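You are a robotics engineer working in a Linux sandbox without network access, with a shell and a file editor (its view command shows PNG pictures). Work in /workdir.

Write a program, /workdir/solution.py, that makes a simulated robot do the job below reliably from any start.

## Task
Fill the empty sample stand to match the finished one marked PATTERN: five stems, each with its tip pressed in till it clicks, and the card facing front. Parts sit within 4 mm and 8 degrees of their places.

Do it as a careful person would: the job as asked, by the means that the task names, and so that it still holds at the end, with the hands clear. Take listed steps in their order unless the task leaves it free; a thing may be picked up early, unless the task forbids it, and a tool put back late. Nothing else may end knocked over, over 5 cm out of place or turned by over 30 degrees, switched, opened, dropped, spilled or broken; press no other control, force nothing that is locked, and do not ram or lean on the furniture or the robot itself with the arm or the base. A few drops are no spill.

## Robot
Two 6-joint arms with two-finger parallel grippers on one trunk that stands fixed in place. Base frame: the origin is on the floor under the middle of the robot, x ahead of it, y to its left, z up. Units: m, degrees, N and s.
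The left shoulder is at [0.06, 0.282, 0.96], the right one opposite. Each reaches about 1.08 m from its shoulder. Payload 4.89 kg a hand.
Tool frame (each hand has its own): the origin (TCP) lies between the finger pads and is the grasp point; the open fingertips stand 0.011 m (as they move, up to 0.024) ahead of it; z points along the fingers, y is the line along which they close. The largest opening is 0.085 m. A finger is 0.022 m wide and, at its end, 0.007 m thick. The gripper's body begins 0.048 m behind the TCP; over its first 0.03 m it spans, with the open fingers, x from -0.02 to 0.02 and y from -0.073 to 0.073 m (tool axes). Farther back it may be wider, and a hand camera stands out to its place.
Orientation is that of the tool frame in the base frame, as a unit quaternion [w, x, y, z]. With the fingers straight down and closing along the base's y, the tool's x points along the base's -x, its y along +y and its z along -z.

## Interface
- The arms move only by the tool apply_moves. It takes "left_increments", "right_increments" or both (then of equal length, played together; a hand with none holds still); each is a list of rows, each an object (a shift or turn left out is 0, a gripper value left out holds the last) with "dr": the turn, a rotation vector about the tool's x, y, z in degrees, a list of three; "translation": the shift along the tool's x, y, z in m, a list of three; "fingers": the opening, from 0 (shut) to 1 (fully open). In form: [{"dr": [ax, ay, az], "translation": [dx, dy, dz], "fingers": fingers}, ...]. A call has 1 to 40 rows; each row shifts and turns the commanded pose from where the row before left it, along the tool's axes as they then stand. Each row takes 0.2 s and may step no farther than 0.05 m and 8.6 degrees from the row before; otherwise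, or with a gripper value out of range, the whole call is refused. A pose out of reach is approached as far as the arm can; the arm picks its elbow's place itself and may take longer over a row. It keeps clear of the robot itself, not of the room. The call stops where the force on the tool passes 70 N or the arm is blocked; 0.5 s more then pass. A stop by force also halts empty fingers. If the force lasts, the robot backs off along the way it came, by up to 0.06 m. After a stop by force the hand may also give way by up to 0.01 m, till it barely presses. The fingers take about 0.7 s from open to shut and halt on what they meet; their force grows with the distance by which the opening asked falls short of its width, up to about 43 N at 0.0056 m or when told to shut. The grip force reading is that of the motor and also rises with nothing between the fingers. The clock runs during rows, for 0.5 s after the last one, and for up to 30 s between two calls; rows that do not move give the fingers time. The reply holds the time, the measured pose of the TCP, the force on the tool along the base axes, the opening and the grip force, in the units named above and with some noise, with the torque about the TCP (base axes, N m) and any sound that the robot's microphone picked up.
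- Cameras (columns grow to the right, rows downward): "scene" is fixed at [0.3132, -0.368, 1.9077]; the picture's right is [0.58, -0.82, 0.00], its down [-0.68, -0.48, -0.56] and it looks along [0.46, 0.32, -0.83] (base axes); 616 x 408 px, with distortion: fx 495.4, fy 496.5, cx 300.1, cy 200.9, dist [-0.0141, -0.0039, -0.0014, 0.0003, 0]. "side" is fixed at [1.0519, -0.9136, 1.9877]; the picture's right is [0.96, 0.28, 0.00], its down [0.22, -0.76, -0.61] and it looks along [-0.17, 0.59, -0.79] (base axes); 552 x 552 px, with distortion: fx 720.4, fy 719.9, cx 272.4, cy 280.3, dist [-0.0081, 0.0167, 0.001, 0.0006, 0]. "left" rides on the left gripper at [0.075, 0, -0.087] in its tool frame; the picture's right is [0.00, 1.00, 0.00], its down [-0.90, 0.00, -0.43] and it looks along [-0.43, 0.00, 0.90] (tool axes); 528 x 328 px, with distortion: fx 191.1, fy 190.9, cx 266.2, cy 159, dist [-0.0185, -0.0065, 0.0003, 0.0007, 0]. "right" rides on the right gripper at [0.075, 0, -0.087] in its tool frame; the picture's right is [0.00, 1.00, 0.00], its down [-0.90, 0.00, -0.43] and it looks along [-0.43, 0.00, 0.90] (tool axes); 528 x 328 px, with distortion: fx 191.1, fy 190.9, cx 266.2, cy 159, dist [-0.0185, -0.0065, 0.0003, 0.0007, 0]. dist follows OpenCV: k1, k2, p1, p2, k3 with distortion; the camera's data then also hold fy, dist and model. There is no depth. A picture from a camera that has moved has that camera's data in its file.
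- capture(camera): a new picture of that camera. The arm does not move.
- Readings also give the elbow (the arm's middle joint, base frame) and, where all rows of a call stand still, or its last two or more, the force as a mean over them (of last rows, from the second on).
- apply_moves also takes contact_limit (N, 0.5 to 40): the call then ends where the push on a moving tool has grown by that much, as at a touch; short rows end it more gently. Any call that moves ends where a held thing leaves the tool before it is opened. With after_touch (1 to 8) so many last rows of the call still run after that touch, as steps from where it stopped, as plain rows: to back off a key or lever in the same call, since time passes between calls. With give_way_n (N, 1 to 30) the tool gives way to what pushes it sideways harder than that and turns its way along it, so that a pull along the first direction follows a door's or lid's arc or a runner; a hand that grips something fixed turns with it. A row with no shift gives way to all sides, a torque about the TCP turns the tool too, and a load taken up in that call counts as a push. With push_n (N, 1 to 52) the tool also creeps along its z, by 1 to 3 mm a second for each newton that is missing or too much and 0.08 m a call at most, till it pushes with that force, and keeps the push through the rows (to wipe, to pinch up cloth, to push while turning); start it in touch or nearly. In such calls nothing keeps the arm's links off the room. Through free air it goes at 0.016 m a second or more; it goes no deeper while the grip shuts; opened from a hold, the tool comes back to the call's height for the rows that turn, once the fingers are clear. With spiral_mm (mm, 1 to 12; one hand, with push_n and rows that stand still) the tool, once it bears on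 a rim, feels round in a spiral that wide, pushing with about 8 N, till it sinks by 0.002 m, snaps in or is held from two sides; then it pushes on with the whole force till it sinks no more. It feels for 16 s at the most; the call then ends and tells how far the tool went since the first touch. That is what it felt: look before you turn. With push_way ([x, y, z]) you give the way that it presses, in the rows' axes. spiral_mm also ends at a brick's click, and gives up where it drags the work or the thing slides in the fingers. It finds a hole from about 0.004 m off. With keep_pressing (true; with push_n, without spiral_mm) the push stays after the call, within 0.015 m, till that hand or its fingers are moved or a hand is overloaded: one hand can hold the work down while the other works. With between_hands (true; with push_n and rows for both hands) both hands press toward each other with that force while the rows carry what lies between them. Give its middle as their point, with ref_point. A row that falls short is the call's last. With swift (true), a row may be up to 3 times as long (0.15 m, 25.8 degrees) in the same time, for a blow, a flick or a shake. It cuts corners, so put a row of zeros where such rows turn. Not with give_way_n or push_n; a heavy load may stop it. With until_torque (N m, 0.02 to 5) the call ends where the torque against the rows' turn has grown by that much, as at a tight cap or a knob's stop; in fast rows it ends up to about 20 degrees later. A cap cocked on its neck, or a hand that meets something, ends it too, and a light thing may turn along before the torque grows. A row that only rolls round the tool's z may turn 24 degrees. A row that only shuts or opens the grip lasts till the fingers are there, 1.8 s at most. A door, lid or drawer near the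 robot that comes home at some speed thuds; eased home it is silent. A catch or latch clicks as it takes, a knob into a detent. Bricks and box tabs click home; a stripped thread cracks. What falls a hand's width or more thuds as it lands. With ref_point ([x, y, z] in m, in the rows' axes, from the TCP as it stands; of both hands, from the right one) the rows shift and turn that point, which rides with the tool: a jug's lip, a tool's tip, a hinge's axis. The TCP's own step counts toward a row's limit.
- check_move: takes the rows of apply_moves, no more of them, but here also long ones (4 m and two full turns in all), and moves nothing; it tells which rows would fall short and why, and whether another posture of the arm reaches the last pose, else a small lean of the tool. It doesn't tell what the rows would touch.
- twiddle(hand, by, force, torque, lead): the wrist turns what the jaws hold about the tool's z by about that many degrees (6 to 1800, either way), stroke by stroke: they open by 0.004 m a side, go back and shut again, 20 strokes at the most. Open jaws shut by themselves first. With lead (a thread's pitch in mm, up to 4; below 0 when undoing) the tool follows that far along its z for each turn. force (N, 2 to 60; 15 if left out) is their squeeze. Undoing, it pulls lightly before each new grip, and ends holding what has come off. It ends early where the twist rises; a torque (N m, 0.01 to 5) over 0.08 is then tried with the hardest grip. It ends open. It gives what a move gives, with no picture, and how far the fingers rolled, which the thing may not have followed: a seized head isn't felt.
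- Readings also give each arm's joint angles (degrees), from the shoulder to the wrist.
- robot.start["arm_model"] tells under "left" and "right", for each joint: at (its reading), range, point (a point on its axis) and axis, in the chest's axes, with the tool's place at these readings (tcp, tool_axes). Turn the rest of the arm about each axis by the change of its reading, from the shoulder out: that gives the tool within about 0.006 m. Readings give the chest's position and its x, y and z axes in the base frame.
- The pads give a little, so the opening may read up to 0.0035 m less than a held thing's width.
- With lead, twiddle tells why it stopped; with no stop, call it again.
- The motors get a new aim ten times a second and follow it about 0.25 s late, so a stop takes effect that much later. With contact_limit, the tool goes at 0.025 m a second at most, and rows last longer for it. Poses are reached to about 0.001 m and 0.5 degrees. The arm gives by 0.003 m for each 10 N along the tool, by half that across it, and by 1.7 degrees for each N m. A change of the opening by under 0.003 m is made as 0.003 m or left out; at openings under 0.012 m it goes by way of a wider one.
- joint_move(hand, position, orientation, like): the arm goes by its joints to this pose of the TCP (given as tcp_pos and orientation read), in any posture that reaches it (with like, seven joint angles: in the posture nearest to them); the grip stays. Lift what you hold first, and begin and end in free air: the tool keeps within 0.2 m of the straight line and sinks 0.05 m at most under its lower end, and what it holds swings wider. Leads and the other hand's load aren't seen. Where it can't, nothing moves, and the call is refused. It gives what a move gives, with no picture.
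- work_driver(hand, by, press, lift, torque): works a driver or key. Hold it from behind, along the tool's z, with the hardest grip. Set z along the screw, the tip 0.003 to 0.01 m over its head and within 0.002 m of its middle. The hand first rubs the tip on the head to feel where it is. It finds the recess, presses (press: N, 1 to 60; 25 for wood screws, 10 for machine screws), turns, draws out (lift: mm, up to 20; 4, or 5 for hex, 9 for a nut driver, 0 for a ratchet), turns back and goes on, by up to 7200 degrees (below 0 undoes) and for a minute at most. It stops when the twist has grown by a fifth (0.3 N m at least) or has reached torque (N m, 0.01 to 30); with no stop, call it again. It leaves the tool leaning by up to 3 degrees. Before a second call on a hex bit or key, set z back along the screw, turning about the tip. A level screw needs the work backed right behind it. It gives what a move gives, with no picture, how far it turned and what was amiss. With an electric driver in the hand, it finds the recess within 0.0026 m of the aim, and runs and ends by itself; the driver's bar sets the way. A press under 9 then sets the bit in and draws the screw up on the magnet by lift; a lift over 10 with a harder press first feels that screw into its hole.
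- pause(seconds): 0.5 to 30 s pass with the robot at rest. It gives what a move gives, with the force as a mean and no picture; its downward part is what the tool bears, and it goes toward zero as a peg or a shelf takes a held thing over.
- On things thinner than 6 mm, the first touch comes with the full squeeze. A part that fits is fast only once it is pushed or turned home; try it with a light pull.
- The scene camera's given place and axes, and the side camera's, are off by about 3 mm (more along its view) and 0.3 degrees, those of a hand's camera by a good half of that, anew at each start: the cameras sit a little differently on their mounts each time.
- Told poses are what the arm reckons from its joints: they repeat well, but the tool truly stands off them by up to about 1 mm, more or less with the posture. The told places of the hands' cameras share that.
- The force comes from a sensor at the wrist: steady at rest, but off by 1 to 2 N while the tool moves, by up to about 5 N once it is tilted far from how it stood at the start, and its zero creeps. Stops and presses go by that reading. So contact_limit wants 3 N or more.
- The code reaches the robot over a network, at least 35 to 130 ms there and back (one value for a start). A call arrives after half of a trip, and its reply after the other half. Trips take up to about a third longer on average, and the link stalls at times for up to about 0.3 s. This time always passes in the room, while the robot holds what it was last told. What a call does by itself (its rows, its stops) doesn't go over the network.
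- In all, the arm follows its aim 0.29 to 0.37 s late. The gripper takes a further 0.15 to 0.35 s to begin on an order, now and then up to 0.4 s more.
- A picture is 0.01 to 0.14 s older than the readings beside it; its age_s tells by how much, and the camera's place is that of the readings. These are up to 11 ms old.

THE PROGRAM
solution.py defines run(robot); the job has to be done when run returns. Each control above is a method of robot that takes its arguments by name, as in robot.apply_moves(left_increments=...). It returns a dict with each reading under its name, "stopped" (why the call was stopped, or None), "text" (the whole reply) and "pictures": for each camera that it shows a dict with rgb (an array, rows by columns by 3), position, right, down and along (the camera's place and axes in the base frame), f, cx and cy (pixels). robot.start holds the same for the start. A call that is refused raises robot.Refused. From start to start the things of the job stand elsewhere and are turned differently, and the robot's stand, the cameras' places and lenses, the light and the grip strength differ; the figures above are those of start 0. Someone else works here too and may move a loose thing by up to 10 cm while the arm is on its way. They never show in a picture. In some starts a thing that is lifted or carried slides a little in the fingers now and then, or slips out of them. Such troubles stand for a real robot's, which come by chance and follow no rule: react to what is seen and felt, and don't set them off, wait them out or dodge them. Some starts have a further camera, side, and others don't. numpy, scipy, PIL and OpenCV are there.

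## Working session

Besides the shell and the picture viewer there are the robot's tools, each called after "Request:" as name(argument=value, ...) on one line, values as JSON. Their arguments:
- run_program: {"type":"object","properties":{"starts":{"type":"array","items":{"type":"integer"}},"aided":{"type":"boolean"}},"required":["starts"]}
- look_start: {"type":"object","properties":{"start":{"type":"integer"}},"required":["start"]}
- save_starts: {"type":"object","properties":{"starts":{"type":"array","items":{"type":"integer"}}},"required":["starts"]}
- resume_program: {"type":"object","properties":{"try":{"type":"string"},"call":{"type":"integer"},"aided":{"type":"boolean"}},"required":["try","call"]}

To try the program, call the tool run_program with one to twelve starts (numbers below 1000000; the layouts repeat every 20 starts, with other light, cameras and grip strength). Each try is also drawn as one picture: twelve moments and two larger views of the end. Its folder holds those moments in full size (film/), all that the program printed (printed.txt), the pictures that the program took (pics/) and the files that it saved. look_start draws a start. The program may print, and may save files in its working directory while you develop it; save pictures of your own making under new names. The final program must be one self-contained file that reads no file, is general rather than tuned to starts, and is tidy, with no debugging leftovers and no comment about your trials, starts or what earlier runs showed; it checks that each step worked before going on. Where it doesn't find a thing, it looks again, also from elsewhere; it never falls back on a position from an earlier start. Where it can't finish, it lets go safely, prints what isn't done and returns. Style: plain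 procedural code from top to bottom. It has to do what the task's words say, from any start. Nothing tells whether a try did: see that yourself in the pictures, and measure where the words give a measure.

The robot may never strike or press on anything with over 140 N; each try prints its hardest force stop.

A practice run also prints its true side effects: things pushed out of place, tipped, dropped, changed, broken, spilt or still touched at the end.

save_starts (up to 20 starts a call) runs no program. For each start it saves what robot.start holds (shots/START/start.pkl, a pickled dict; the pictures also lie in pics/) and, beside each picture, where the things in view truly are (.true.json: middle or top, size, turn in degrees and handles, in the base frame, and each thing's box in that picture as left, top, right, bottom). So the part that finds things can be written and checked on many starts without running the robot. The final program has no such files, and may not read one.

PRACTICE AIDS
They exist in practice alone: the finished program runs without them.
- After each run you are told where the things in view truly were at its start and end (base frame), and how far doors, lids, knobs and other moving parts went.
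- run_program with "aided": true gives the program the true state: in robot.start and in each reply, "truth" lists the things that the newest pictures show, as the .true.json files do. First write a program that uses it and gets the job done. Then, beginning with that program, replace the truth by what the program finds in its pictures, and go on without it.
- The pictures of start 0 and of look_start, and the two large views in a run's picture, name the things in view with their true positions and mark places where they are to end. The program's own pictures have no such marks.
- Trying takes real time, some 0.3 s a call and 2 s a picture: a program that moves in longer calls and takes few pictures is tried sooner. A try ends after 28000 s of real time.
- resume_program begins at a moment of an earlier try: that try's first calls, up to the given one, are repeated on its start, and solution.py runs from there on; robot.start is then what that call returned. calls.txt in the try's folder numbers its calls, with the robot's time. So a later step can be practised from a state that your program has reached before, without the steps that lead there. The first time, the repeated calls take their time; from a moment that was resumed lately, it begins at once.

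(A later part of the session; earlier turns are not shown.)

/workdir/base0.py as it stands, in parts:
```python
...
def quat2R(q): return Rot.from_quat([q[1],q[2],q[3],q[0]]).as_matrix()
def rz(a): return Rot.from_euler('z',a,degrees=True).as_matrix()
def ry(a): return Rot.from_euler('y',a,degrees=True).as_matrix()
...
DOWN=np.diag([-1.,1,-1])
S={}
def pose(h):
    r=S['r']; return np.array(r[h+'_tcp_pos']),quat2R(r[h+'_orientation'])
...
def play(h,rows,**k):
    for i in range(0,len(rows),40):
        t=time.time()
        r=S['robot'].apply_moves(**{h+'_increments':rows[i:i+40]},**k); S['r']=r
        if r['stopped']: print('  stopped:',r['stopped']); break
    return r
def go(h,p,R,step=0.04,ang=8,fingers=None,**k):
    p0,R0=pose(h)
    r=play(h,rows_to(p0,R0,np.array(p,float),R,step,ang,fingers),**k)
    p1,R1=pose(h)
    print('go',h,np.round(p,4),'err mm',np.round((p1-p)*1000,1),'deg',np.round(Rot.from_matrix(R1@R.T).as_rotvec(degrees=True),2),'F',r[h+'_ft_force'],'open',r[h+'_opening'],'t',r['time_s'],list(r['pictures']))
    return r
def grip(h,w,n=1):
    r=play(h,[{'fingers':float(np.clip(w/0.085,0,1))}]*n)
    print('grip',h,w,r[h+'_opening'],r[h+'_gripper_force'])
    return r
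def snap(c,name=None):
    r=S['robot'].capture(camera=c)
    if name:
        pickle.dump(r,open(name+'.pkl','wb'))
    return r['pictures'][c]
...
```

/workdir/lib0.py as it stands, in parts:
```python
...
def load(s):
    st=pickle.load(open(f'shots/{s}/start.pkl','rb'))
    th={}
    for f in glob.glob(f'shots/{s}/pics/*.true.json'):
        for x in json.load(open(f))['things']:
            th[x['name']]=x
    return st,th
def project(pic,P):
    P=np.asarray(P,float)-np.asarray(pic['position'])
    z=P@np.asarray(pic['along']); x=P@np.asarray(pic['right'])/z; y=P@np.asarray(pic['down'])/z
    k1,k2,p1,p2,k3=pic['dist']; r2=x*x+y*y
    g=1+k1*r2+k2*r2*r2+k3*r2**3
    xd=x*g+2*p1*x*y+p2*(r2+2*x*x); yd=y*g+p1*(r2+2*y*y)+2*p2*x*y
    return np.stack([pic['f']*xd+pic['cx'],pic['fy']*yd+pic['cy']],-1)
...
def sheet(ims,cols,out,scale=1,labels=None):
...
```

View /workdir/v/a.png

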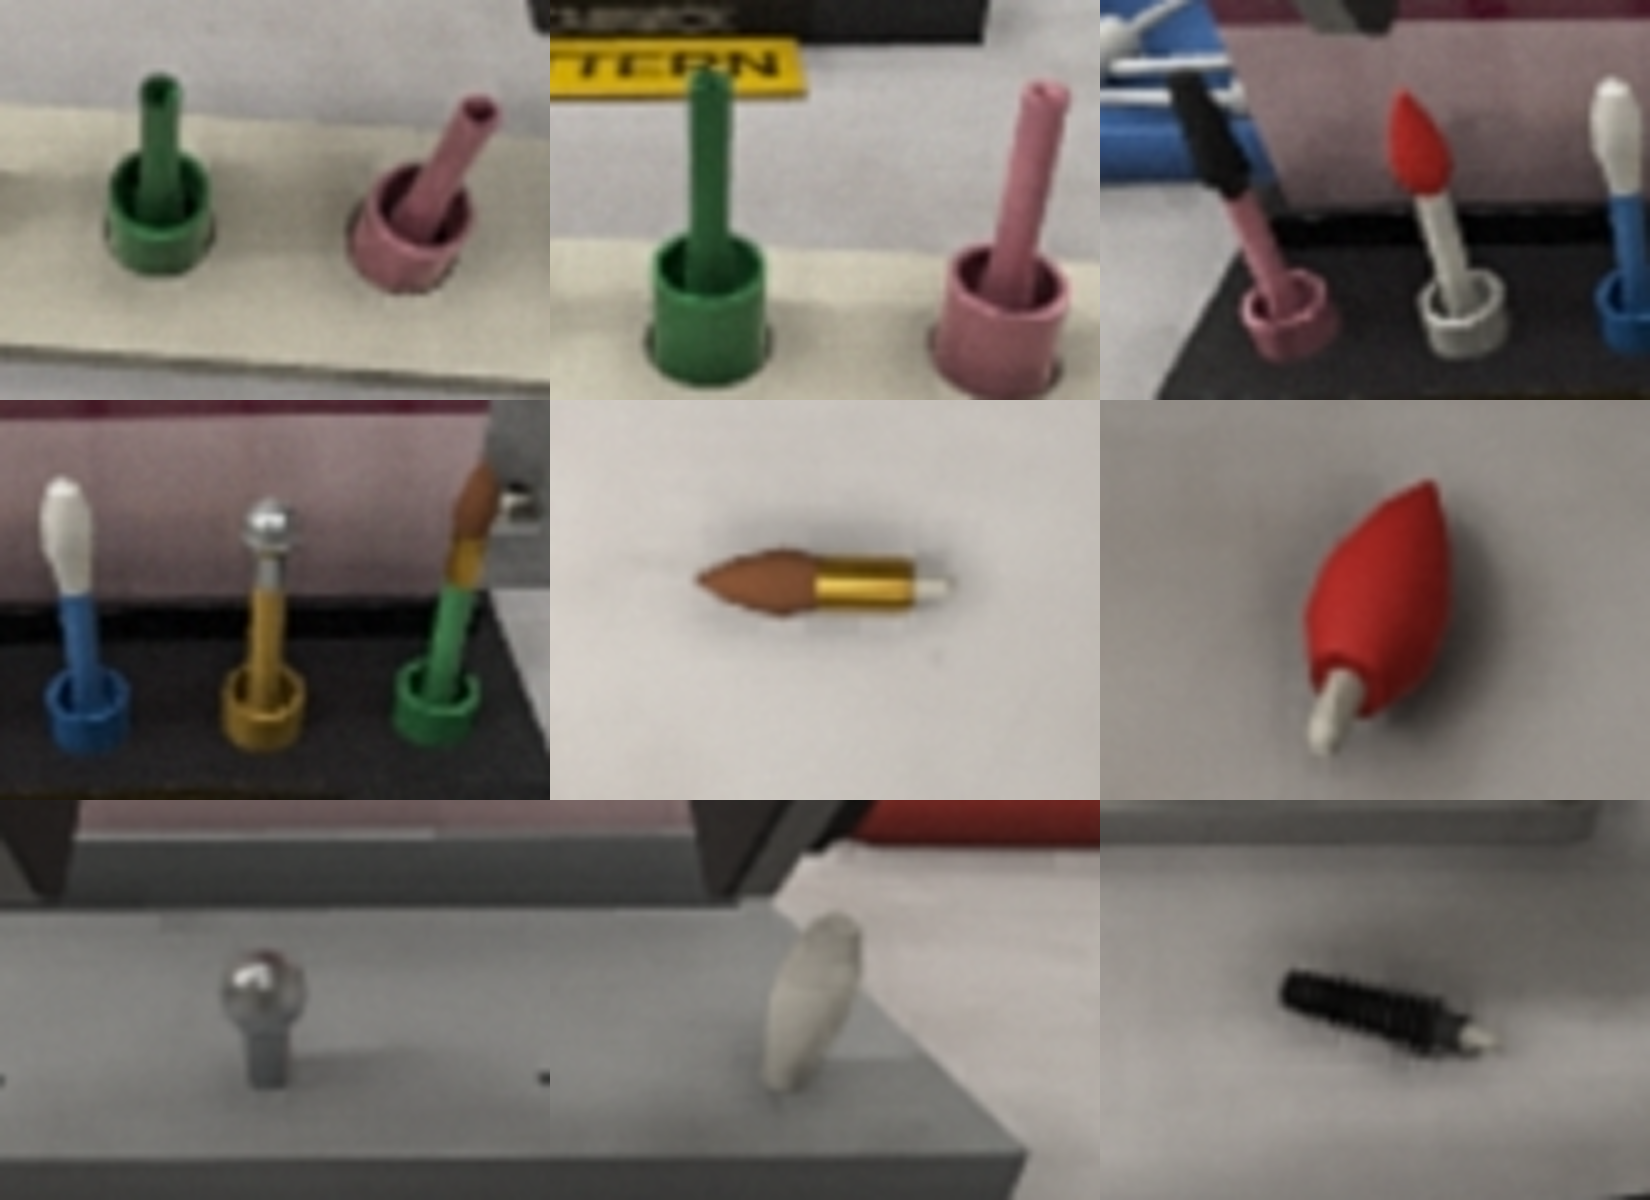

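```bash
cd /workdir; python3 -c "
from lib0 import *
from base0 import *
ims=[]
for s in range(20):
    st,th=load(s)
    for h in ['left','right']:
        p=st['pictures'][h]; R=quat2R(st[h+'_orientation']); t=np.array(st[h+'_tcp_pos'])
        if s<10: print(s,h,np.round(R.T@(p['position']-t)*1000,1),np.round(R.T@p['along'],4),np.round(R.T@p['right'],4),p['f'],p['cx'],p['cy'],p['dist'],st[h+'_opening'])
        if h=='left' and s<12: ims.append(np.hstack([p['rgb'][180:260,150:210],p['rgb'][180:260,325:385]]))
ims=[(255*(i/255.)**0.6).astype(np.uint8) for i in ims]
sheet(ims,4,'v/a.png',3)
"
```

```text
0 left [ 75.8   0.2 -87.2] [-0.4313 -0.0018  0.9022] [-0.0019  1.      0.0012] 191.1 266.2 159.0 [-0.0185 -0.0065  0.0003  0.0007  0.    ] 0.0852
0 right [ 75.3  -0.4 -88.3] [-0.4313 -0.0015  0.9022] [-1.8e-03  1.0e+00  9.0e-04] 191.1 266.2 159.0 [-0.0185 -0.0065  0.0003  0.0007  0.    ] 0.0852
1 left [ 75.2   0.4 -86.8] [-4.303e-01 -9.000e-04  9.027e-01] [6.0e-04 1.0e+00 1.3e-03] 191.1 266.2 159.0 [-0.0185 -0.0065  0.0003  0.0007  0.    ] 0.0852
1 right [ 75.6   0.1 -88.5] [-4.303e-01 -9.000e-04  9.027e-01] [0.001  1.     0.0014] 191.1 266.2 159.0 [-0.0185 -0.0065  0.0003  0.0007  0.    ] 0.0852
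2 left [ 74.7  -0.4 -86.8] [-4.307e-01  2.000e-04  9.025e-01] [-1.3e-03  1.0e+00 -9.0e-04] 191.1 266.2 159.0 [-0.0185 -0.0065  0.0003  0.0007  0.    ] 0.0851
2 right [ 74.4  -0.2 -88.7] [-0.4316  0.001   0.9021] [-0.0014  1.     -0.0018] 191.1 266.2 159.0 [-0.0185 -0.0065  0.0003  0.0007  0.    ] 0.0851
3 left [ 75.5   0.4 -86.9] [-4.295e-01 -9.000e-04  9.031e-01] [-2.e-04  1.e+00  9.e-04] 191.1 266.2 159.0 [-0.0185 -0.0065  0.0003  0.0007  0.    ] 0.0851
3 right [ 75.7  -0.1 -88.5] [-0.4289 -0.0018  0.9033] [0.001  1.     0.0024] 191.1 266.2 159.0 [-0.0185 -0.0065  0.0003  0.0007  0.    ] 0.0851
4 left [ 74.2   0.1 -86.9] [-0.4307  0.0014  0.9025] [ 1.0e-04  1.0e+00 -1.6e-03] 191.1 266.2 159.0 [-0.0185 -0.0065  0.0003  0.0007  0.    ] 0.0853
4 right [ 74.8   0.6 -88.8] [-0.4296  0.0017  0.903 ] [ 0.      1.     -0.0019] 191.1 266.2 159.0 [-0.0185 -0.0065  0.0003  0.0007  0.    ] 0.0853
5 left [ 74.9  -0.6 -86.7] [-0.4305 -0.0013  0.9027] [-1.1e-03  1.0e+00  9.0e-04] 191.1 266.2 159.0 [-0.0185 -0.0065  0.0003  0.0007  0.    ] 0.0853
5 right [ 74.5  -0.1 -88.6] [-4.307e-01 -7.000e-04  9.025e-01] [-9.e-04  1.e+00  4.e-04] 191.1 266.2 159.0 [-0.0185 -0.0065  0.0003  0.0007  0.    ] 0.0853
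6 left [ 74.6   0.1 -86.9] [-4.290e-01  1.000e-04  9.033e-01] [-4.e-04  1.e+00 -3.e-04] 191.1 266.2 159.0 [-0.0185 -0.0065  0.0003  0.0007  0.    ] 0.0852
6 right [ 74.8   0.1 -88.7] [-4.305e-01  4.000e-04  9.025e-01] [ 7.e-04  1.e+00 -1.e-04] 191.1 266.2 159.0 [-0.0185 -0.0065  0.0003  0.0007  0.    ] 0.0852
7 left [ 75.   -0.3 -87.1] [-4.307e-01  7.000e-04  9.025e-01] [ 1.2e-03  1.0e+00 -2.0e-04] 191.1 266.2 159.0 [-0.0185 -0.0065  0.0003  0.0007  0.    ] 0.0851
7 right [ 74.7  -0.3 -88.8] [-4.301e-01 -3.000e-04  9.027e-01] [5.e-04 1.e+00 6.e-04] 191.1 266.2 159.0 [-0.0185 -0.0065  0.0003  0.0007  0.    ] 0.0851
8 left [ 74.9   0.5 -87.2] [-4.293e-01  5.000e-04  9.031e-01] [ 1.1e-03  1.0e+00 -1.0e-04] 191.1 266.2 159.0 [-0.0185 -0.0065  0.0003  0.0007  0.    ] 0.0852
8 right [ 75.3   0.3 -88.3] [-0.4289  0.0015  0.9035] [ 2.1e-03  1.0e+00 -6.0e-04] 191.1 266.2 159.0 [-0.0185 -0.0065  0.0003  0.0007  0.    ] 0.0852
9 left [ 75.3   0.5 -87. ] [-4.306e-01  5.000e-04  9.026e-01] [ 2.e-04  1.e+00 -4.e-04] 191.1 266.2 159.0 [-0.0185 -0.0065  0.0003  0.0007  0.    ] 0.0853
9 right [ 75.5  -0.1 -88.5] [-0.4314  0.0013  0.9021] [ 3.0e-04  1.0e+00 -1.3e-03] 191.1 266.2 159.0 [-0.0185 -0.0065  0.0003  0.0007  0.    ] 0.0853
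```

View /workdir/v/a.png

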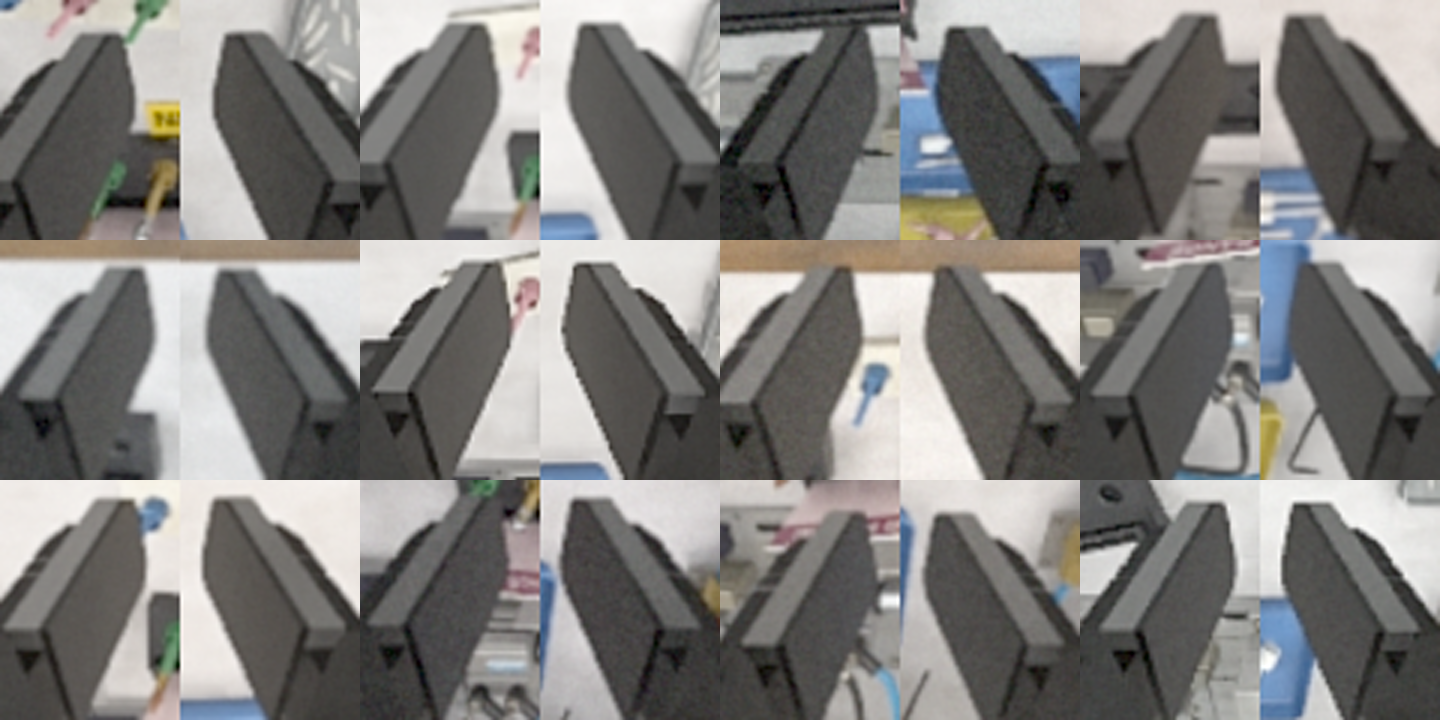

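```bash
cd /workdir; cat >> base0.py <<'E'
CAM_P=np.array([0.075,0,-0.0875]); CAM_A=np.array([-0.4305,0,0.9026]); CAM_D=np.array([-0.9026,0,-0.4305])
def unit(v): v=np.asarray(v,float); return v/np.linalg.norm(v)
def tool(az,tilt):
    return rz(az)@ry(-tilt)@DOWN
def view_pose(target,R,dist,up=0,side=0):
    d=unit(CAM_A-np.tan(np.radians(up))*CAM_D+np.tan(np.radians(side))*np.array([0,1,0]))
    return np.array(target)-R@(CAM_P+dist*d)
def snap2(c,name):
    r=S['robot'].capture(camera=c)
    pic=r['pictures'][c]
    pickle.dump({'pictures':{c:pic},'state':{k:v for k,v in S['r'].items() if k not in('pictures',)}},open(name+'.pkl','wb'))
    return pic
E
cat base0.py > solution.py; cat >> solution.py <<'E'
def run(robot):
    S['robot']=robot;S['r']=robot.start
    go('left',[0.62,0.30,1.0],DOWN)
    P=np.array([0.62,-0.02,1.0])
    go('right',P,DOWN)
    for i in range(3):
        r=robot.pause(seconds=0.5); S['r']=r; p,R=pose('right'); pic=snap('right')
        print(p,r['right_orientation'],np.round(R.T@(pic['position']-p)*1000,2),np.round(R.T@pic['along'],4))
    for i in range(4):
        r=play('right',[{}]); p,R=pose('right'); print('still',p,r['right_orientation'])
    for d in [0.0002,0.0002,0.0002,0.0005,0.0005,-0.0005,-0.0005,0.001,-0.001]:
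        r=play('right',[{'translation':[d,0,0]}]); p,R=pose('right'); print('step',d,p,r['right_orientation'])
    for i in range(3):
        go('right',P,DOWN)
    Rl=tool(-90,55)
    go('left',view_pose(P+[0,0,0.06],Rl,0.26,12),Rl)
    snap2('left','g_y_open')
    grip('right',0.015,3); snap2('left','g_y_15')
    go('right',P,tool(90,0)); snap2('left','g_x_15')
    p,R=pose('right'); pic=snap2('right','own15');print(np.round(R.T@(pic['position']-p)*1000,2),np.round(R.T@pic['along'],4))
    grip('right',0.085,3); snap2('left','g_x_open')
    go('right',P,tool(-90,0),fingers=0.015/0.085); snap2('left','g_mx_15')
    p,R=pose('right'); pic=snap2('right','own15b');print(np.round(R.T@(pic['position']-p)*1000,2),np.round(R.T@pic['along'],4))
    go('right',P,tool(90,0))
    go('left',view_pose(P+[0,0,0.0],Rl,0.16,20),Rl,fingers=1); snap2('left','g_x_15_near')
    grip('right',0.03,3); snap2('left','g_x_30_near')
    grip('right',0.0,3); snap2('left','g_x_0_near')
    go('right',P,tool(0,0)); snap2('left','g_y_0_near')
E
```

```text
(no output)
```

Request:
run_program(starts=[0])

```text
start 0: the program ran to its end; ended at 52 s after 45 calls; force stops 0; side effects: none; picture: runs/003_start0/film.png
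truly, at the start (base frame, m): empty sample stand middle [0.857, -0.108, 0.765], turned -82.0 degrees; header card middle [0.906, -0.38, 0.808], turned -90.0 degrees; pink sample stem middle [0.748, 0.11, 0.784], turned -94.0 degrees; white sample stem middle [0.758, 0.248, 0.784], turned -94.0 degrees; blue sample stem middle [0.744, 0.064, 0.784], turned -94.0 degrees; gold sample stem middle [0.755, 0.202, 0.784], turned -94.0 degrees; green sample stem middle [0.751, 0.156, 0.784], turned -94.0 degrees; mascara brush middle [0.938, -0.151, 0.754], turned 152.0 degrees; silicone tip middle [0.759, -0.403, 0.756], turned -20.0 degrees; large flocked tip middle [0.828, -0.464, 0.775], turned 117.0 degrees; steel ball tip middle [0.831, -0.38, 0.771], turned -90.0 degrees; lip brush middle [0.769, -0.099, 0.754], turned -172.0 degrees; stem board middle [0.751, 0.156, 0.756], turned -94.0 degrees; flocked tip middle [0.787, 0.503, 0.757], turned -111.0 degrees; flocked tip middle [0.764, 0.529, 0.757], turned -67.0 degrees; flocked tip middle [0.781, 0.523, 0.757], turned -70.0 degrees
truly, at the end (base frame, m): empty sample stand middle [0.857, -0.108, 0.765], turned -82.0 degrees; header card middle [0.906, -0.38, 0.808], turned -90.0 degrees; pink sample stem middle [0.748, 0.11, 0.784], turned -94.0 degrees; white sample stem middle [0.758, 0.248, 0.784], turned -94.0 degrees; blue sample stem middle [0.744, 0.064, 0.784], turned -94.0 degrees; gold sample stem middle [0.755, 0.202, 0.784], turned -94.0 degrees; green sample stem middle [0.751, 0.156, 0.784], turned -94.0 degrees; mascara brush middle [0.938, -0.151, 0.754], turned 152.0 degrees; silicone tip middle [0.759, -0.403, 0.756], turned -20.0 degrees; large flocked tip middle [0.828, -0.464, 0.775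], turned 117.0 degrees; steel ball tip middle [0.831, -0.38, 0.771], turned -90.0 degrees; lip brush middle [0.769, -0.099, 0.754], turned -172.0 degrees; stem board middle [0.751, 0.156, 0.756], turned -94.0 degrees; pattern stand middle [0.901, 0.186, 0.803], turned -89.0 degrees; right press trigger middle [0.998, -0.027, 0.785], slid to -0.0 (shut 0.0, open 0.003)
truly, parts that move: right press trigger slides from 0 (shut) to 3 (open) mm: -0 at the start, -0 to -0 on the way, -0 at the end
] deg [-0.23  0.11  0.  ] F [-1.0, -0.2, 0.3] open 0.0852 t 3.8 []
[ 0.62   -0.0206  0.9997] [-0.001, 0.0, 1.0, -0.001] [ 75.38  -0.28 -88.55] [-4.320e-01 -1.000e-04  9.019e-01]
[ 0.62   -0.0206  0.9997] [-0.001, 0.0, 1.0, -0.001] [ 75.28  -0.28 -88.55] [-4.320e-01 -2.000e-04  9.019e-01]
[ 0.6201 -0.0206  0.9997] [-0.001, 0.0, 1.0, -0.001] [ 75.38  -0.28 -88.55] [-4.320e-01 -2.000e-04  9.019e-01]
still [ 0.62   -0.0206  0.9997] [-0.001, 0.0, 1.0, -0.001]
still [ 0.6201 -0.0207  0.9997] [-0.001, 0.0, 1.0, -0.001]
still [ 0.6201 -0.0206  0.9997] [-0.001, 0.0, 1.0, -0.001]
still [ 0.6201 -0.0206  0.9997] [-0.001, 0.0, 1.0, -0.001]
step 0.0002 [ 0.6201 -0.0206  0.9997] [-0.001, 0.0, 1.0, -0.001]
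step 0.0002 [ 0.62   -0.0206  0.9997] [-0.001, 0.0, 1.0, -0.001]
step 0.0002 [ 0.6201 -0.0206  0.9997] [-0.001, 0.0, 1.0, -0.001]
step 0.0005 [ 0.6188 -0.0202  0.9996] [0.0, 0.0, 1.0, -0.001]
step 0.0005 [ 0.6187 -0.0202  0.9996] [-0.001, 0.0, 1.0, -0.001]
step -0.0005 [ 0.6187 -0.0202  0.9996] [-0.001, 0.0, 1.0, -0.001]
step -0.0005 [ 0.6199 -0.0206  0.9998] [-0.001, 0.0, 1.0, -0.001]
step 0.001 [ 0.6183 -0.0202  0.9999] [0.0, 0.0, 1.0, -0.001]
step -0.001 [ 0.6199 -0.0205  0.9997] [-0.001, 0.0, 1.0, -0.001]
go right [ 0.62 -0.02  1.  ] err mm [-0.3  0.3  0.9] deg [-0.11  0.    0.  ] F [-0.2, 0.1, -0.1] open 0.0852 t 19.9 []
go right [ 0.62 -0.02  1.  ] err mm [-0.1 -0.8 -0.5] deg [ 0.23 -0.23  0.  ] F [-0.2, -0.1, 0.0] open 0.0852 t 20.9 []
go right [ 0.62 -0.02  1.  ] err mm [ 0.5  0.9 -0.1] deg [-0.11  0.11  0.  ] F [-0.5, -0.1, -0.3] open 0.0852 t 21.8 []
go left [0.62   0.1072 1.1665] err mm [ 0.2 -0.7  0.3] deg [-0.02 -0.22  0.11] F [0.9, -0.2, 0.1] open 0.0852 t 25.0 []
grip right 0.015 0.0152 0.0
go right [ 0.62 -0.02  1.  ] err mm [-0.5  0.  -0.2] deg [-0.08  0.24  0.  ] F [0.1, -0.3, -0.7] open 0.0152 t 30.6 []
[ 75.33   0.38 -88.69] [-0.4301 -0.0024  0.9028]
grip right 0.085 0.0852 0.1
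go right [ 0.62 -0.02  1.  ] err mm [-0.4 -0.3 -0.1] deg [ 0.16 -0.32  0.08] F [-0.2, -0.3, -0.1] open 0.0152 t 38.4 []
[ 74.95  -0.59 -88.69] [-4.301e-01  4.000e-04  9.028e-01]
go right [ 0.62 -0.02  1.  ] err mm [-0.7 -0.5  0. ] deg [0.   0.   0.32] F [-0.3, -0.3, -0.4] open 0.0152 t 43.8 []
go left [0.62   0.0046 1.09  ] err mm [-0.8 -1.1  0.2] deg [ 0.17 -0.11 -0.03] F [0.8, 0.1, 0.1] open 0.0852 t 45.3 []
grip right 0.03 0.0304 0.1
grip right 0.0 0.0 31.0
go right [ 0.62 -0.02  1.  ] err mm [-4.3  4.7  1.6] deg [-1.15 -2.63  1.15] F [-19.7, 11.3, 2.6] open 0.0 t 52.2 []
```

```bash
cd /workdir; cat >> lib0.py <<'E'
def pks(f):
    d=pickle.load(open(f,'rb')); return list(d['pictures'].values())[0],d['state']
def plane_view(pic,o,ex,ey,xr,yr,res,grid=0.01,gamma=1.0):
    xs=np.arange(xr[0],xr[1],res); ys=np.arange(yr[0],yr[1],res)
    X,Y=np.meshgrid(xs,ys)
    P=np.asarray(o)+X[...,None]*np.asarray(ex)+Y[...,None]*np.asarray(ey)
    uv=project(pic,P).astype(np.float32)
    im=cv2.remap(pic['rgb'],uv[...,0],uv[...,1],cv2.INTER_CUBIC)
    im=(255*(im/255.)**gamma).astype(np.uint8)
    if grid:
        ov=im.copy()
        for g in np.arange(np.ceil(xr[0]/grid),xr[1]/grid):
            c=int(round((g*grid-xr[0])/res)); cv2.line(ov,(c,0),(c,im.shape[0]),(255,0,0) if g==0 else (0,255,255),1)
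            if g%2==0: cv2.putText(im,'%g'%round(g*grid*1000,1),(c+1,10),0,0.33,(255,255,0),1);cv2.putText(ov,'%g'%round(g*grid*1000,1),(c+1,10),0,0.33,(255,255,0),1)
        for g in np.arange(np.ceil(yr[0]/grid),yr[1]/grid):
            c=int(round((g*grid-yr[0])/res)); cv2.line(ov,(0,c),(im.shape[1],c),(255,0,0) if g==0 else (0,255,255),1)
            if g%2==0: cv2.putText(im,'%g'%round(g*grid*1000,1),(1,c-1),0,0.33,(255,255,0),1);cv2.putText(ov,'%g'%round(g*grid*1000,1),(1,c-1),0,0.33,(255,255,0),1)
        im=cv2.addWeighted(im,0.72,ov,0.28,0)
    return im
E
python3 -c "
from lib0 import *
from base0 import *
ims=[];n='g_y_open g_y_15 g_x_15 g_x_open g_mx_15 g_x_15_near'.split()
for x in n:
    p,s=pks(f'runs/003_start0/{x}.pkl'); R=quat2R(s['right_orientation'])
    ex=R[:,0] if '_y_' in x else R[:,1]
    ims.append(plane_view(p,s['right_tcp_pos'],ex,R[:,2],(-0.12,0.13),(-0.22,0.04),0.0005,gamma=0.6))
sheet(ims,3,'v/a.png',1)
"
```

```text
(no output)
```

View /workdir/v/a.png

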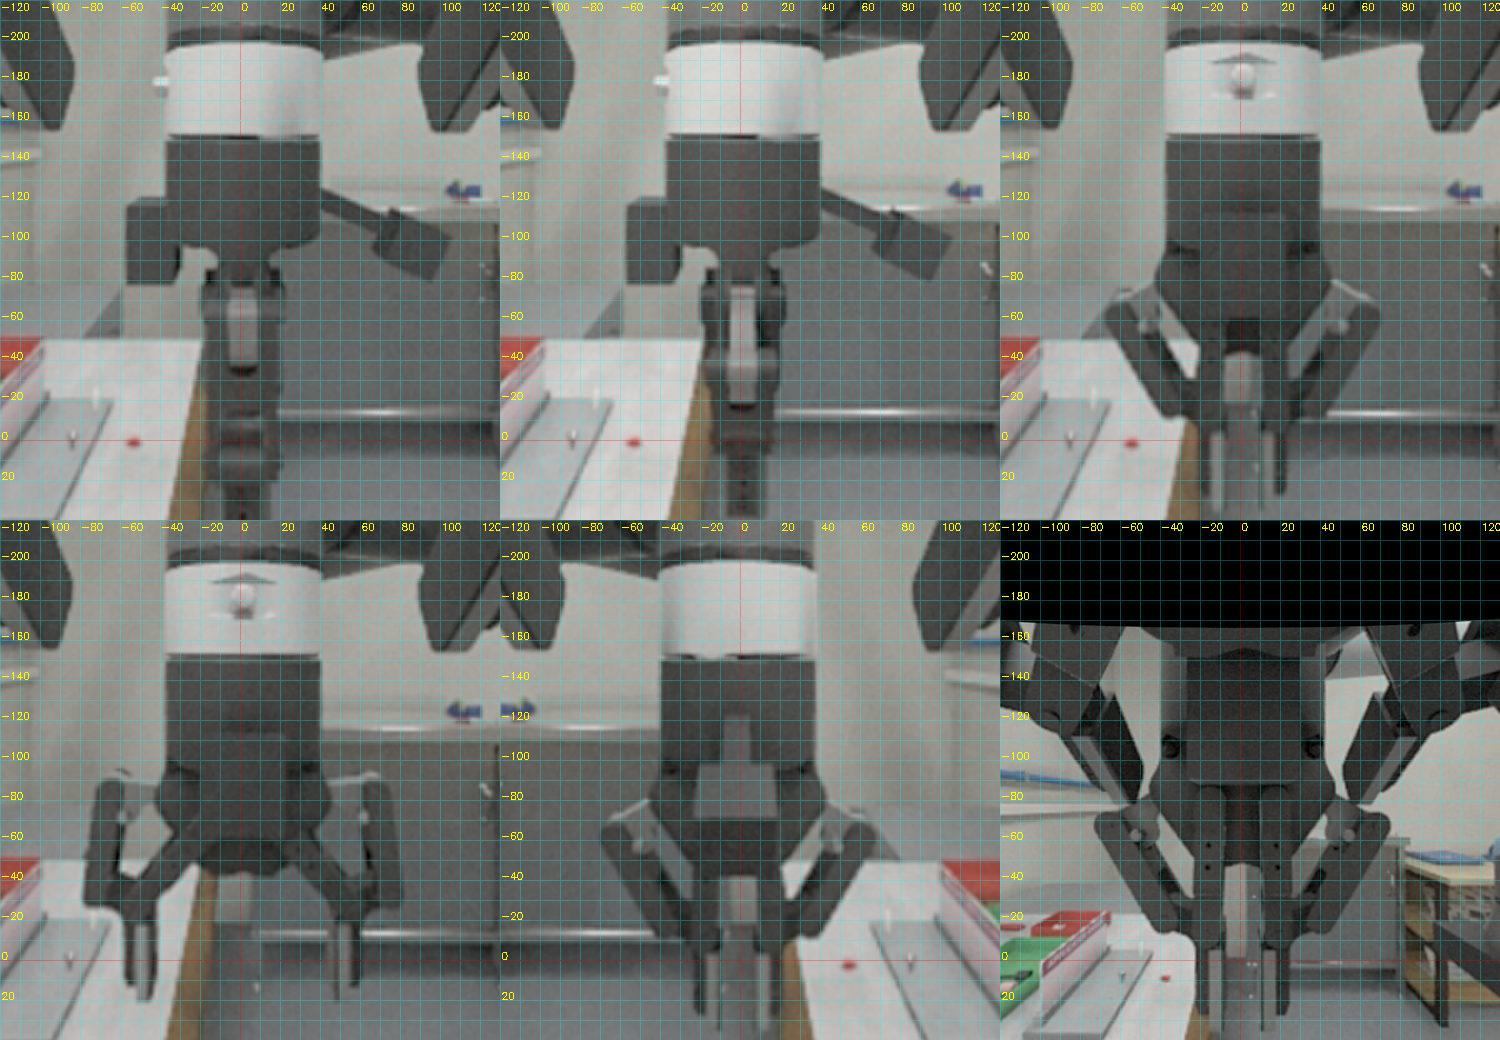

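```bash
cd /workdir; cat base0.py > solution.py; cat >> solution.py <<'E'
def run(robot):
    S['robot']=robot;S['r']=robot.start
    P=np.array([0.78,-0.15,0.9])
    R=tool(30,45)
    go('right',P,R)
    p0,R0=pose('right')
    def show(tag):
        p,Q=pose('right'); r=S['r']
        print(tag,np.round((p-p0)*1000,1),np.round(Rot.from_matrix(Q@R0.T).as_rotvec(degrees=True),2),r['right_joint angles'],r['time_s'])
    def mv(d,n=1,**k):
        play('right',[{'translation':(R.T@np.array(d)*0.001/n).tolist()}]*n,**k)
    c=np.zeros(3)
    for i in range(12):
        d=[0.25,0,0]; c+=d; mv(d); show(c)
    for i in range(8):
        d=[-0.25,0,0]; c+=d; mv(d); show(c)
    print('contact')
    for i in range(10):
        d=[0,0.25,0]; c+=d; mv(d,contact_limit=10); show(c)
    print('up down')
    for i in range(8):
        d=[0.2,0,0]; c+=d
        play('right',[{'translation':(R.T@np.array([0.2,0,5])*0.001).tolist()},{'translation':(R.T@np.array([0,0,-5])*0.001).tolist()}]); show(c)
    print('up down slow')
    for i in range(8):
        d=[0.2,0,0]; c+=d
        play('right',[{'translation':(R.T@np.array([0.2,0,5])*0.001).tolist()}]+[{'translation':(R.T@np.array([0,0,-1])*0.001).tolist()}]*5); show(c)
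    print('down')
    for i in range(10):
        d=[0,0,-1]; c+=d; mv(d); show(c)
E
```

```text
(no output)
```

Request:
run_program(starts=[0])

```text
start 0: the program ran to its end; ended at 62 s after 57 calls; force stops 0; side effects: none; picture: runs/004_start0/film.png
truly, at the start (base frame, m): empty sample stand middle [0.857, -0.108, 0.765], turned -82.0 degrees; header card middle [0.906, -0.38, 0.808], turned -90.0 degrees; pink sample stem middle [0.748, 0.11, 0.784], turned -94.0 degrees; white sample stem middle [0.758, 0.248, 0.784], turned -94.0 degrees; blue sample stem middle [0.744, 0.064, 0.784], turned -94.0 degrees; gold sample stem middle [0.755, 0.202, 0.784], turned -94.0 degrees; green sample stem middle [0.751, 0.156, 0.784], turned -94.0 degrees; mascara brush middle [0.938, -0.151, 0.754], turned 152.0 degrees; silicone tip middle [0.759, -0.403, 0.756], turned -20.0 degrees; large flocked tip middle [0.828, -0.464, 0.775], turned 117.0 degrees; steel ball tip middle [0.831, -0.38, 0.771], turned -90.0 degrees; lip brush middle [0.769, -0.099, 0.754], turned -172.0 degrees; stem board middle [0.751, 0.156, 0.756], turned -94.0 degrees; flocked tip middle [0.787, 0.503, 0.757], turned -111.0 degrees; flocked tip middle [0.764, 0.529, 0.757], turned -67.0 degrees; flocked tip middle [0.781, 0.523, 0.757], turned -70.0 degrees
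truly, at the end (base frame, m): empty sample stand middle [0.857, -0.108, 0.765], turned -82.0 degrees; header card middle [0.906, -0.38, 0.808], turned -90.0 degrees; pink sample stem middle [0.748, 0.11, 0.784], turned -94.0 degrees; white sample stem middle [0.758, 0.248, 0.784], turned -94.0 degrees; blue sample stem middle [0.744, 0.064, 0.784], turned -94.0 degrees; gold sample stem middle [0.755, 0.202, 0.784], turned -94.0 degrees; green sample stem middle [0.751, 0.156, 0.784], turned -94.0 degrees; mascara brush middle [0.938, -0.151, 0.754], turned 152.0 degrees; silicone tip middle [0.759, -0.403, 0.756], turned -20.0 degrees; large flocked tip middle [0.828, -0.464, 0.775], turned 117.0 degrees; steel ball tip middle [0.831, -0.38, 0.771], turned -90.0 degrees; lip brush middle [0.769, -0.099, 0.754], turned -172.0 degrees; right press trigger middle [0.998, -0.027, 0.785], slid to -0.0 (shut 0.0, open 0.003); tip board middle [0.866, -0.38, 0.765], turned -90.0 degrees; stem board middle [0.751, 0.156, 0.756], turned -94.0 degrees; staking pin middle [1.035, 0.039, 0.796], slid to -0.0 (shut 0.0, open 0.006)
truly, parts that move: right press trigger slides from 0 (shut) to 3 (open) mm: -0 at the start, -0 to -0 on the way, -0 at the end; staking pin slides from 0 (shut) to 6 (open) mm: -0 at the start, -0 to -0 on the way, -0 at the end
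.8] [ 0.07 -0.09 -0.11] [5.2, 37.1, 0.0, 101.8, 181.3, 72.8, -18.2] 31.5
[1.6 2.5 0. ] [ 2.2  2.4 -0.7] [ 0.07 -0.09 -0.11] [5.2, 37.1, 0.0, 101.8, 181.3, 72.8, -18.2] 32.6
[1.8 2.5 0. ] [ 2.7  3.  -0.4] [ 0.2  -0.17 -0.08] [5.3, 37.2, 0.0, 101.6, 181.2, 72.9, -18.1] 33.7
[2.  2.5 0. ] [ 2.7  3.  -0.4] [ 0.13 -0.07  0.03] [5.3, 37.2, 0.0, 101.6, 181.2, 72.9, -18.1] 34.8
[2.2 2.5 0. ] [ 2.8  3.  -0.2] [ 0.13 -0.07  0.03] [5.3, 37.2, 0.0, 101.6, 181.2, 72.9, -18.1] 35.8
[2.4 2.5 0. ] [2.8 3.  0. ] [ 0.13 -0.07  0.03] [5.3, 37.1, 0.0, 101.6, 181.2, 72.9, -18.1] 36.9
[2.6 2.5 0. ] [2.8 3.  0.1] [ 0.13 -0.07  0.03] [5.3, 37.1, 0.0, 101.6, 181.2, 72.9, -18.1] 38.0
up down slow
[2.8 2.5 0. ] [3.6 3.5 0. ] [ 0.13 -0.07  0.03] [5.3, 37.2, 0.0, 101.4, 181.1, 72.9, -18.1] 39.9
[3.  2.5 0. ] [3.7 3.4 0. ] [ 0.13 -0.07  0.03] [5.3, 37.2, 0.0, 101.4, 181.1, 72.9, -18.1] 41.8
[3.2 2.5 0. ] [ 3.8  3.4 -0.1] [ 0.13 -0.07  0.03] [5.3, 37.2, 0.0, 101.4, 181.1, 72.9, -18.1] 43.7
[3.4 2.5 0. ] [ 3.9  3.3 -0.1] [ 0.13 -0.07  0.03] [5.3, 37.3, 0.0, 101.4, 181.1, 72.9, -18.1] 45.6
[3.6 2.5 0. ] [4.  3.1 0.3] [ 0.13 -0.07  0.03] [5.3, 37.2, 0.0, 101.4, 181.0, 72.9, -18.1] 47.4
[3.8 2.5 0. ] [4.9 3.3 0.1] [ 0.13 -0.07  0.03] [5.3, 37.3, 0.0, 101.2, 180.9, 72.9, -18.1] 49.3
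[4.  2.5 0. ] [5.1 3.2 0.3] [ 0.13 -0.07  0.03] [5.2, 37.3, 0.0, 101.2, 180.9, 72.9, -18.1] 51.2
[4.2 2.5 0. ] [5.2 3.1 0.2] [ 0.13 -0.07  0.03] [5.2, 37.3, 0.0, 101.2, 180.9, 72.9, -18.2] 53.1
down
[ 4.2  2.5 -1. ] [ 5.4  3.  -0.8] [ 0.13 -0.07  0.03] [5.2, 37.4, 0.0, 101.2, 181.0, 72.9, -18.2] 54.0
[ 4.2  2.5 -2. ] [ 5.4  3.1 -1.8] [ 0.13 -0.07  0.03] [5.2, 37.5, 0.0, 101.2, 181.2, 72.9, -18.2] 54.8
[ 4.2  2.5 -3. ] [ 5.2  3.3 -2.6] [ 0.13 -0.07  0.03] [5.2, 37.6, 0.0, 101.2, 181.3, 72.9, -18.2] 55.7
[ 4.2  2.5 -4. ] [ 5.2  3.1 -3.6] [ 0.13 -0.07  0.03] [5.2, 37.7, 0.0, 101.2, 181.4, 72.9, -18.2] 56.6
[ 4.2  2.5 -5. ] [ 5.4  3.3 -4.8] [ 0.13 -0.07  0.03] [5.2, 37.9, 0.0, 101.2, 181.5, 72.9, -18.2] 57.5
[ 4.2  2.5 -6. ] [ 5.4  2.9 -5.9] [ 0.13 -0.07  0.03] [5.2, 38.0, 0.0, 101.3, 181.6, 72.9, -18.2] 58.4
[ 4.2  2.5 -7. ] [ 5.3  3.1 -6.8] [ 0.16 -0.18  0.02] [5.2, 38.1, 0.0, 101.3, 181.8, 72.9, -18.2] 59.3
[ 4.2  2.5 -8. ] [ 5.2  3.2 -7.9] [ 0.16 -0.18  0.02] [5.2, 38.2, 0.0, 101.3, 181.9, 72.9, -18.2] 60.1
[ 4.2  2.5 -9. ] [ 5.1  3.  -8.8] [ 0.16 -0.18  0.02] [5.2, 38.3, 0.0, 101.3, 182.0, 72.9, -18.2] 61.0
[  4.2   2.5 -10. ] [ 5.4  3.1 -9.8] [ 0.16 -0.18  0.02] [5.2, 38.4, 0.0, 101.3, 182.1, 72.9, -18.2] 61.9
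```

```bash
cd /workdir; cat runs/004_start0/printed.txt
```

```text
go right [ 0.78 -0.15  0.9 ] err mm [ 0.2 -0.3  0.9] deg [-0.23 -0.12  0.01] F [1.4, 2.4, -0.3] open 0.0852 t 2.5 []
[0.25 0.   0.  ] [ 0.1  0.2 -0.9] [ 0.13 -0.07  0.03] [5.0, 36.9, 0.0, 102.3, 181.5, 72.7, -18.3] 3.4
[0.5 0.  0. ] [ 0.2  0.2 -0.9] [ 0.13 -0.07  0.03] [5.0, 36.9, 0.0, 102.3, 181.5, 72.7, -18.3] 4.3
[0.75 0.   0.  ] [ 0.9  0.9 -0.8] [ 0.13 -0.07  0.03] [5.1, 37.0, 0.0, 102.1, 181.5, 72.7, -18.3] 5.2
[1. 0. 0.] [ 0.9  0.9 -0.8] [ 0.13 -0.07  0.03] [5.0, 37.0, 0.0, 102.1, 181.5, 72.7, -18.3] 6.0
[1.25 0.   0.  ] [ 0.9  0.9 -0.8] [ 0.13 -0.07  0.03] [5.0, 37.0, 0.0, 102.1, 181.5, 72.7, -18.3] 6.9
[1.5 0.  0. ] [ 2.4  0.5 -0.8] [ 0.13 -0.07  0.03] [5.0, 37.1, 0.0, 101.9, 181.3, 72.7, -18.3] 7.8
[1.75 0.   0.  ] [ 2.4  0.5 -0.7] [ 0.13 -0.07  0.03] [5.0, 37.1, 0.0, 101.9, 181.3, 72.7, -18.3] 8.7
[2. 0. 0.] [ 2.4  0.5 -0.7] [ 0.16 -0.18  0.02] [5.0, 37.1, 0.0, 101.9, 181.3, 72.7, -18.3] 9.6
[2.25 0.   0.  ] [ 2.4  0.5 -0.8] [ 0.07 -0.09 -0.11] [5.0, 37.1, 0.0, 101.9, 181.3, 72.7, -18.3] 10.5
[2.5 0.  0. ] [ 3.3  1.  -1. ] [ 0.07 -0.09 -0.11] [5.1, 37.2, 0.0, 101.7, 181.3, 72.7, -18.3] 11.4
[2.75 0.   0.  ] [ 3.3  1.  -0.9] [ 0.16 -0.18  0.02] [5.1, 37.2, 0.0, 101.7, 181.3, 72.7, -18.3] 12.2
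[3. 0. 0.] [ 3.3  0.9 -0.9] [ 0.13 -0.07  0.03] [5.1, 37.2, 0.0, 101.7, 181.3, 72.7, -18.3] 13.4
[2.75 0.   0.  ] [ 3.3  1.  -0.9] [ 0.16 -0.18  0.02] [5.1, 37.2, 0.0, 101.7, 181.3, 72.7, -18.3] 14.2
[2.5 0.  0. ] [ 3.3  1.  -0.9] [ 0.16 -0.18  0.02] [5.1, 37.2, 0.0, 101.7, 181.3, 72.7, -18.3] 15.1
[2.25 0.   0.  ] [ 3.3  1.  -0.9] [ 0.16 -0.18  0.02] [5.1, 37.2, 0.0, 101.7, 181.3, 72.7, -18.3] 16.0
[2. 0. 0.] [ 2.5  0.3 -0.8] [ 0.16 -0.18  0.02] [5.0, 37.1, 0.0, 101.9, 181.3, 72.7, -18.3] 16.9
[1.75 0.   0.  ] [ 2.5  0.4 -0.8] [ 0.13 -0.07  0.03] [5.0, 37.1, 0.0, 101.9, 181.3, 72.7, -18.3] 17.8
[1.5 0.  0. ] [ 2.5  0.3 -0.8] [ 0.13 -0.07  0.03] [5.0, 37.1, 0.0, 101.9, 181.3, 72.7, -18.3] 18.7
[1.25 0.   0.  ] [ 2.5  0.4 -0.8] [ 0.13 -0.07  0.03] [5.0, 37.1, 0.0, 101.9, 181.3, 72.7, -18.3] 19.5
[1. 0. 0.] [ 1.   0.6 -0.5] [ 0.16 -0.18  0.02] [5.0, 37.0, 0.0, 102.1, 181.5, 72.7, -18.3] 20.4
contact
[1.   0.25 0.  ] [ 1.1  0.6 -0.5] [ 0.07 -0.09 -0.11] [5.0, 37.0, 0.0, 102.1, 181.5, 72.7, -18.3] 21.3
[1.  0.5 0. ] [ 1.1  0.6 -0.5] [ 0.07 -0.09 -0.11] [5.0, 37.0, 0.0, 102.1, 181.5, 72.7, -18.3] 22.2
[1.   0.75 0.  ] [ 1.9  1.1 -1. ] [ 0.07 -0.09 -0.11] [5.1, 37.1, 0.0, 101.9, 181.4, 72.8, -18.3] 23.1
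[1. 1. 0.] [ 1.9  1.  -1. ] [ 0.07 -0.09 -0.11] [5.1, 37.1, 0.0, 101.9, 181.4, 72.8, -18.3] 24.0
[1.   1.25 0.  ] [ 1.9  1.  -1. ] [ 0.07 -0.09 -0.11] [5.1, 37.1, 0.0, 101.9, 181.4, 72.8, -18.3] 24.9
[1.  1.5 0. ] [ 1.2  2.  -0.8] [ 0.07 -0.09 -0.11] [5.2, 37.0, 0.0, 102.0, 181.4, 72.8, -18.2] 25.8
[1.   1.75 0.  ] [ 1.2  1.9 -0.8] [ 0.07 -0.09 -0.11] [5.2, 37.0, 0.0, 102.0, 181.4, 72.8, -18.2] 26.7
[1. 2. 0.] [ 1.2  1.9 -0.8] [ 0.07 -0.09 -0.11] [5.2, 37.0, 0.0, 102.0, 181.4, 72.8, -18.2] 27.6
[1.   2.25 0.  ] [ 2.1  2.4 -0.9] [ 0.07 -0.09 -0.11] [5.2, 37.1, 0.0, 101.8, 181.3, 72.8, -18.2] 28.4
[1.  2.5 0. ] [ 2.1  2.4 -0.9] [ 0.07 -0.09 -0.11] [5.2, 37.1, 0.0, 101.8, 181.4, 72.8, -18.2] 29.3
up down
[1.2 2.5 0. ] [ 2.2  2.4 -0.8] [ 0.07 -0.09 -0.11] [5.2, 37.1, 0.0, 101.8, 181.3, 72.8, -18.2] 30.4
[1.4 2.5 0. ] [ 2.2  2.4 -0.8] [ 0.07 -0.09 -0.11] [5.2, 37.1, 0.0, 101.8, 181.3, 72.8, -18.2] 31.5
[1.6 2.5 0. ] [ 2.2  2.4 -0.7] [ 0.07 -0.09 -0.11] [5.2, 37.1, 0.0, 101.8, 181.3, 72.8, -18.2] 32.6
[1.8 2.5 0. ] [ 2.7  3.  -0.4] [ 0.2  -0.17 -0.08] [5.3, 37.2, 0.0, 101.6, 181.2, 72.9, -18.1] 33.7
[2.  2.5 0. ] [ 2.7  3.  -0.4] [ 0.13 -0.07  0.03] [5.3, 37.2, 0.0, 101.6, 181.2, 72.9, -18.1] 34.8
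[2.2 2.5 0. ] [ 2.8  3.  -0.2] [ 0.13 -0.07  0.03] [5.3, 37.2, 0.0, 101.6, 181.2, 72.9, -18.1] 35.8
[2.4 2.5 0. ] [2.8 3.  0. ] [ 0.13 -0.07  0.03] [5.3, 37.1, 0.0, 101.6, 181.2, 72.9, -18.1] 36.9
[2.6 2.5 0. ] [2.8 3.  0.1] [ 0.13 -0.07  0.03] [5.3, 37.1, 0.0, 101.6, 181.2, 72.9, -18.1] 38.0
up down slow
[2.8 2.5 0. ] [3.6 3.5 0. ] [ 0.13 -0.07  0.03] [5.3, 37.2, 0.0, 101.4, 181.1, 72.9, -18.1] 39.9
[3.  2.5 0. ] [3.7 3.4 0. ] [ 0.13 -0.07  0.03] [5.3, 37.2, 0.0, 101.4, 181.1, 72.9, -18.1] 41.8
[3.2 2.5 0. ] [ 3.8  3.4 -0.1] [ 0.13 -0.07  0.03] [5.3, 37.2, 0.0, 101.4, 181.1, 72.9, -18.1] 43.7
[3.4 2.5 0. ] [ 3.9  3.3 -0.1] [ 0.13 -0.07  0.03] [5.3, 37.3, 0.0, 101.4, 181.1, 72.9, -18.1] 45.6
[3.6 2.5 0. ] [4.  3.1 0.3] [ 0.13 -0.07  0.03] [5.3, 37.2, 0.0, 101.4, 181.0, 72.9, -18.1] 47.4
[3.8 2.5 0. ] [4.9 3.3 0.1] [ 0.13 -0.07  0.03] [5.3, 37.3, 0.0, 101.2, 180.9, 72.9, -18.1] 49.3
[4.  2.5 0. ] [5.1 3.2 0.3] [ 0.13 -0.07  0.03] [5.2, 37.3, 0.0, 101.2, 180.9, 72.9, -18.1] 51.2
[4.2 2.5 0. ] [5.2 3.1 0.2] [ 0.13 -0.07  0.03] [5.2, 37.3, 0.0, 101.2, 180.9, 72.9, -18.2] 53.1
down
[ 4.2  2.5 -1. ] [ 5.4  3.  -0.8] [ 0.13 -0.07  0.03] [5.2, 37.4, 0.0, 101.2, 181.0, 72.9, -18.2] 54.0
[ 4.2  2.5 -2. ] [ 5.4  3.1 -1.8] [ 0.13 -0.07  0.03] [5.2, 37.5, 0.0, 101.2, 181.2, 72.9, -18.2] 54.8
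[ 4.2  2.5 -3. ] [ 5.2  3.3 -2.6] [ 0.13 -0.07  0.03] [5.2, 37.6, 0.0, 101.2, 181.3, 72.9, -18.2] 55.7
[ 4.2  2.5 -4. ] [ 5.2  3.1 -3.6] [ 0.13 -0.07  0.03] [5.2, 37.7, 0.0, 101.2, 181.4, 72.9, -18.2] 56.6
[ 4.2  2.5 -5. ] [ 5.4  3.3 -4.8] [ 0.13 -0.07  0.03] [5.2, 37.9, 0.0, 101.2, 181.5, 72.9, -18.2] 57.5
[ 4.2  2.5 -6. ] [ 5.4  2.9 -5.9] [ 0.13 -0.07  0.03] [5.2, 38.0, 0.0, 101.3, 181.6, 72.9, -18.2] 58.4
[ 4.2  2.5 -7. ] [ 5.3  3.1 -6.8] [ 0.16 -0.18  0.02] [5.2, 38.1, 0.0, 101.3, 181.8, 72.9, -18.2] 59.3
[ 4.2  2.5 -8. ] [ 5.2  3.2 -7.9] [ 0.16 -0.18  0.02] [5.2, 38.2, 0.0, 101.3, 181.9, 72.9, -18.2] 60.1
[ 4.2  2.5 -9. ] [ 5.1  3.  -8.8] [ 0.16 -0.18  0.02] [5.2, 38.3, 0.0, 101.3, 182.0, 72.9, -18.2] 61.0
[  4.2   2.5 -10. ] [ 5.4  3.1 -9.8] [ 0.16 -0.18  0.02] [5.2, 38.4, 0.0, 101.3, 182.1, 72.9, -18.2] 61.9
```

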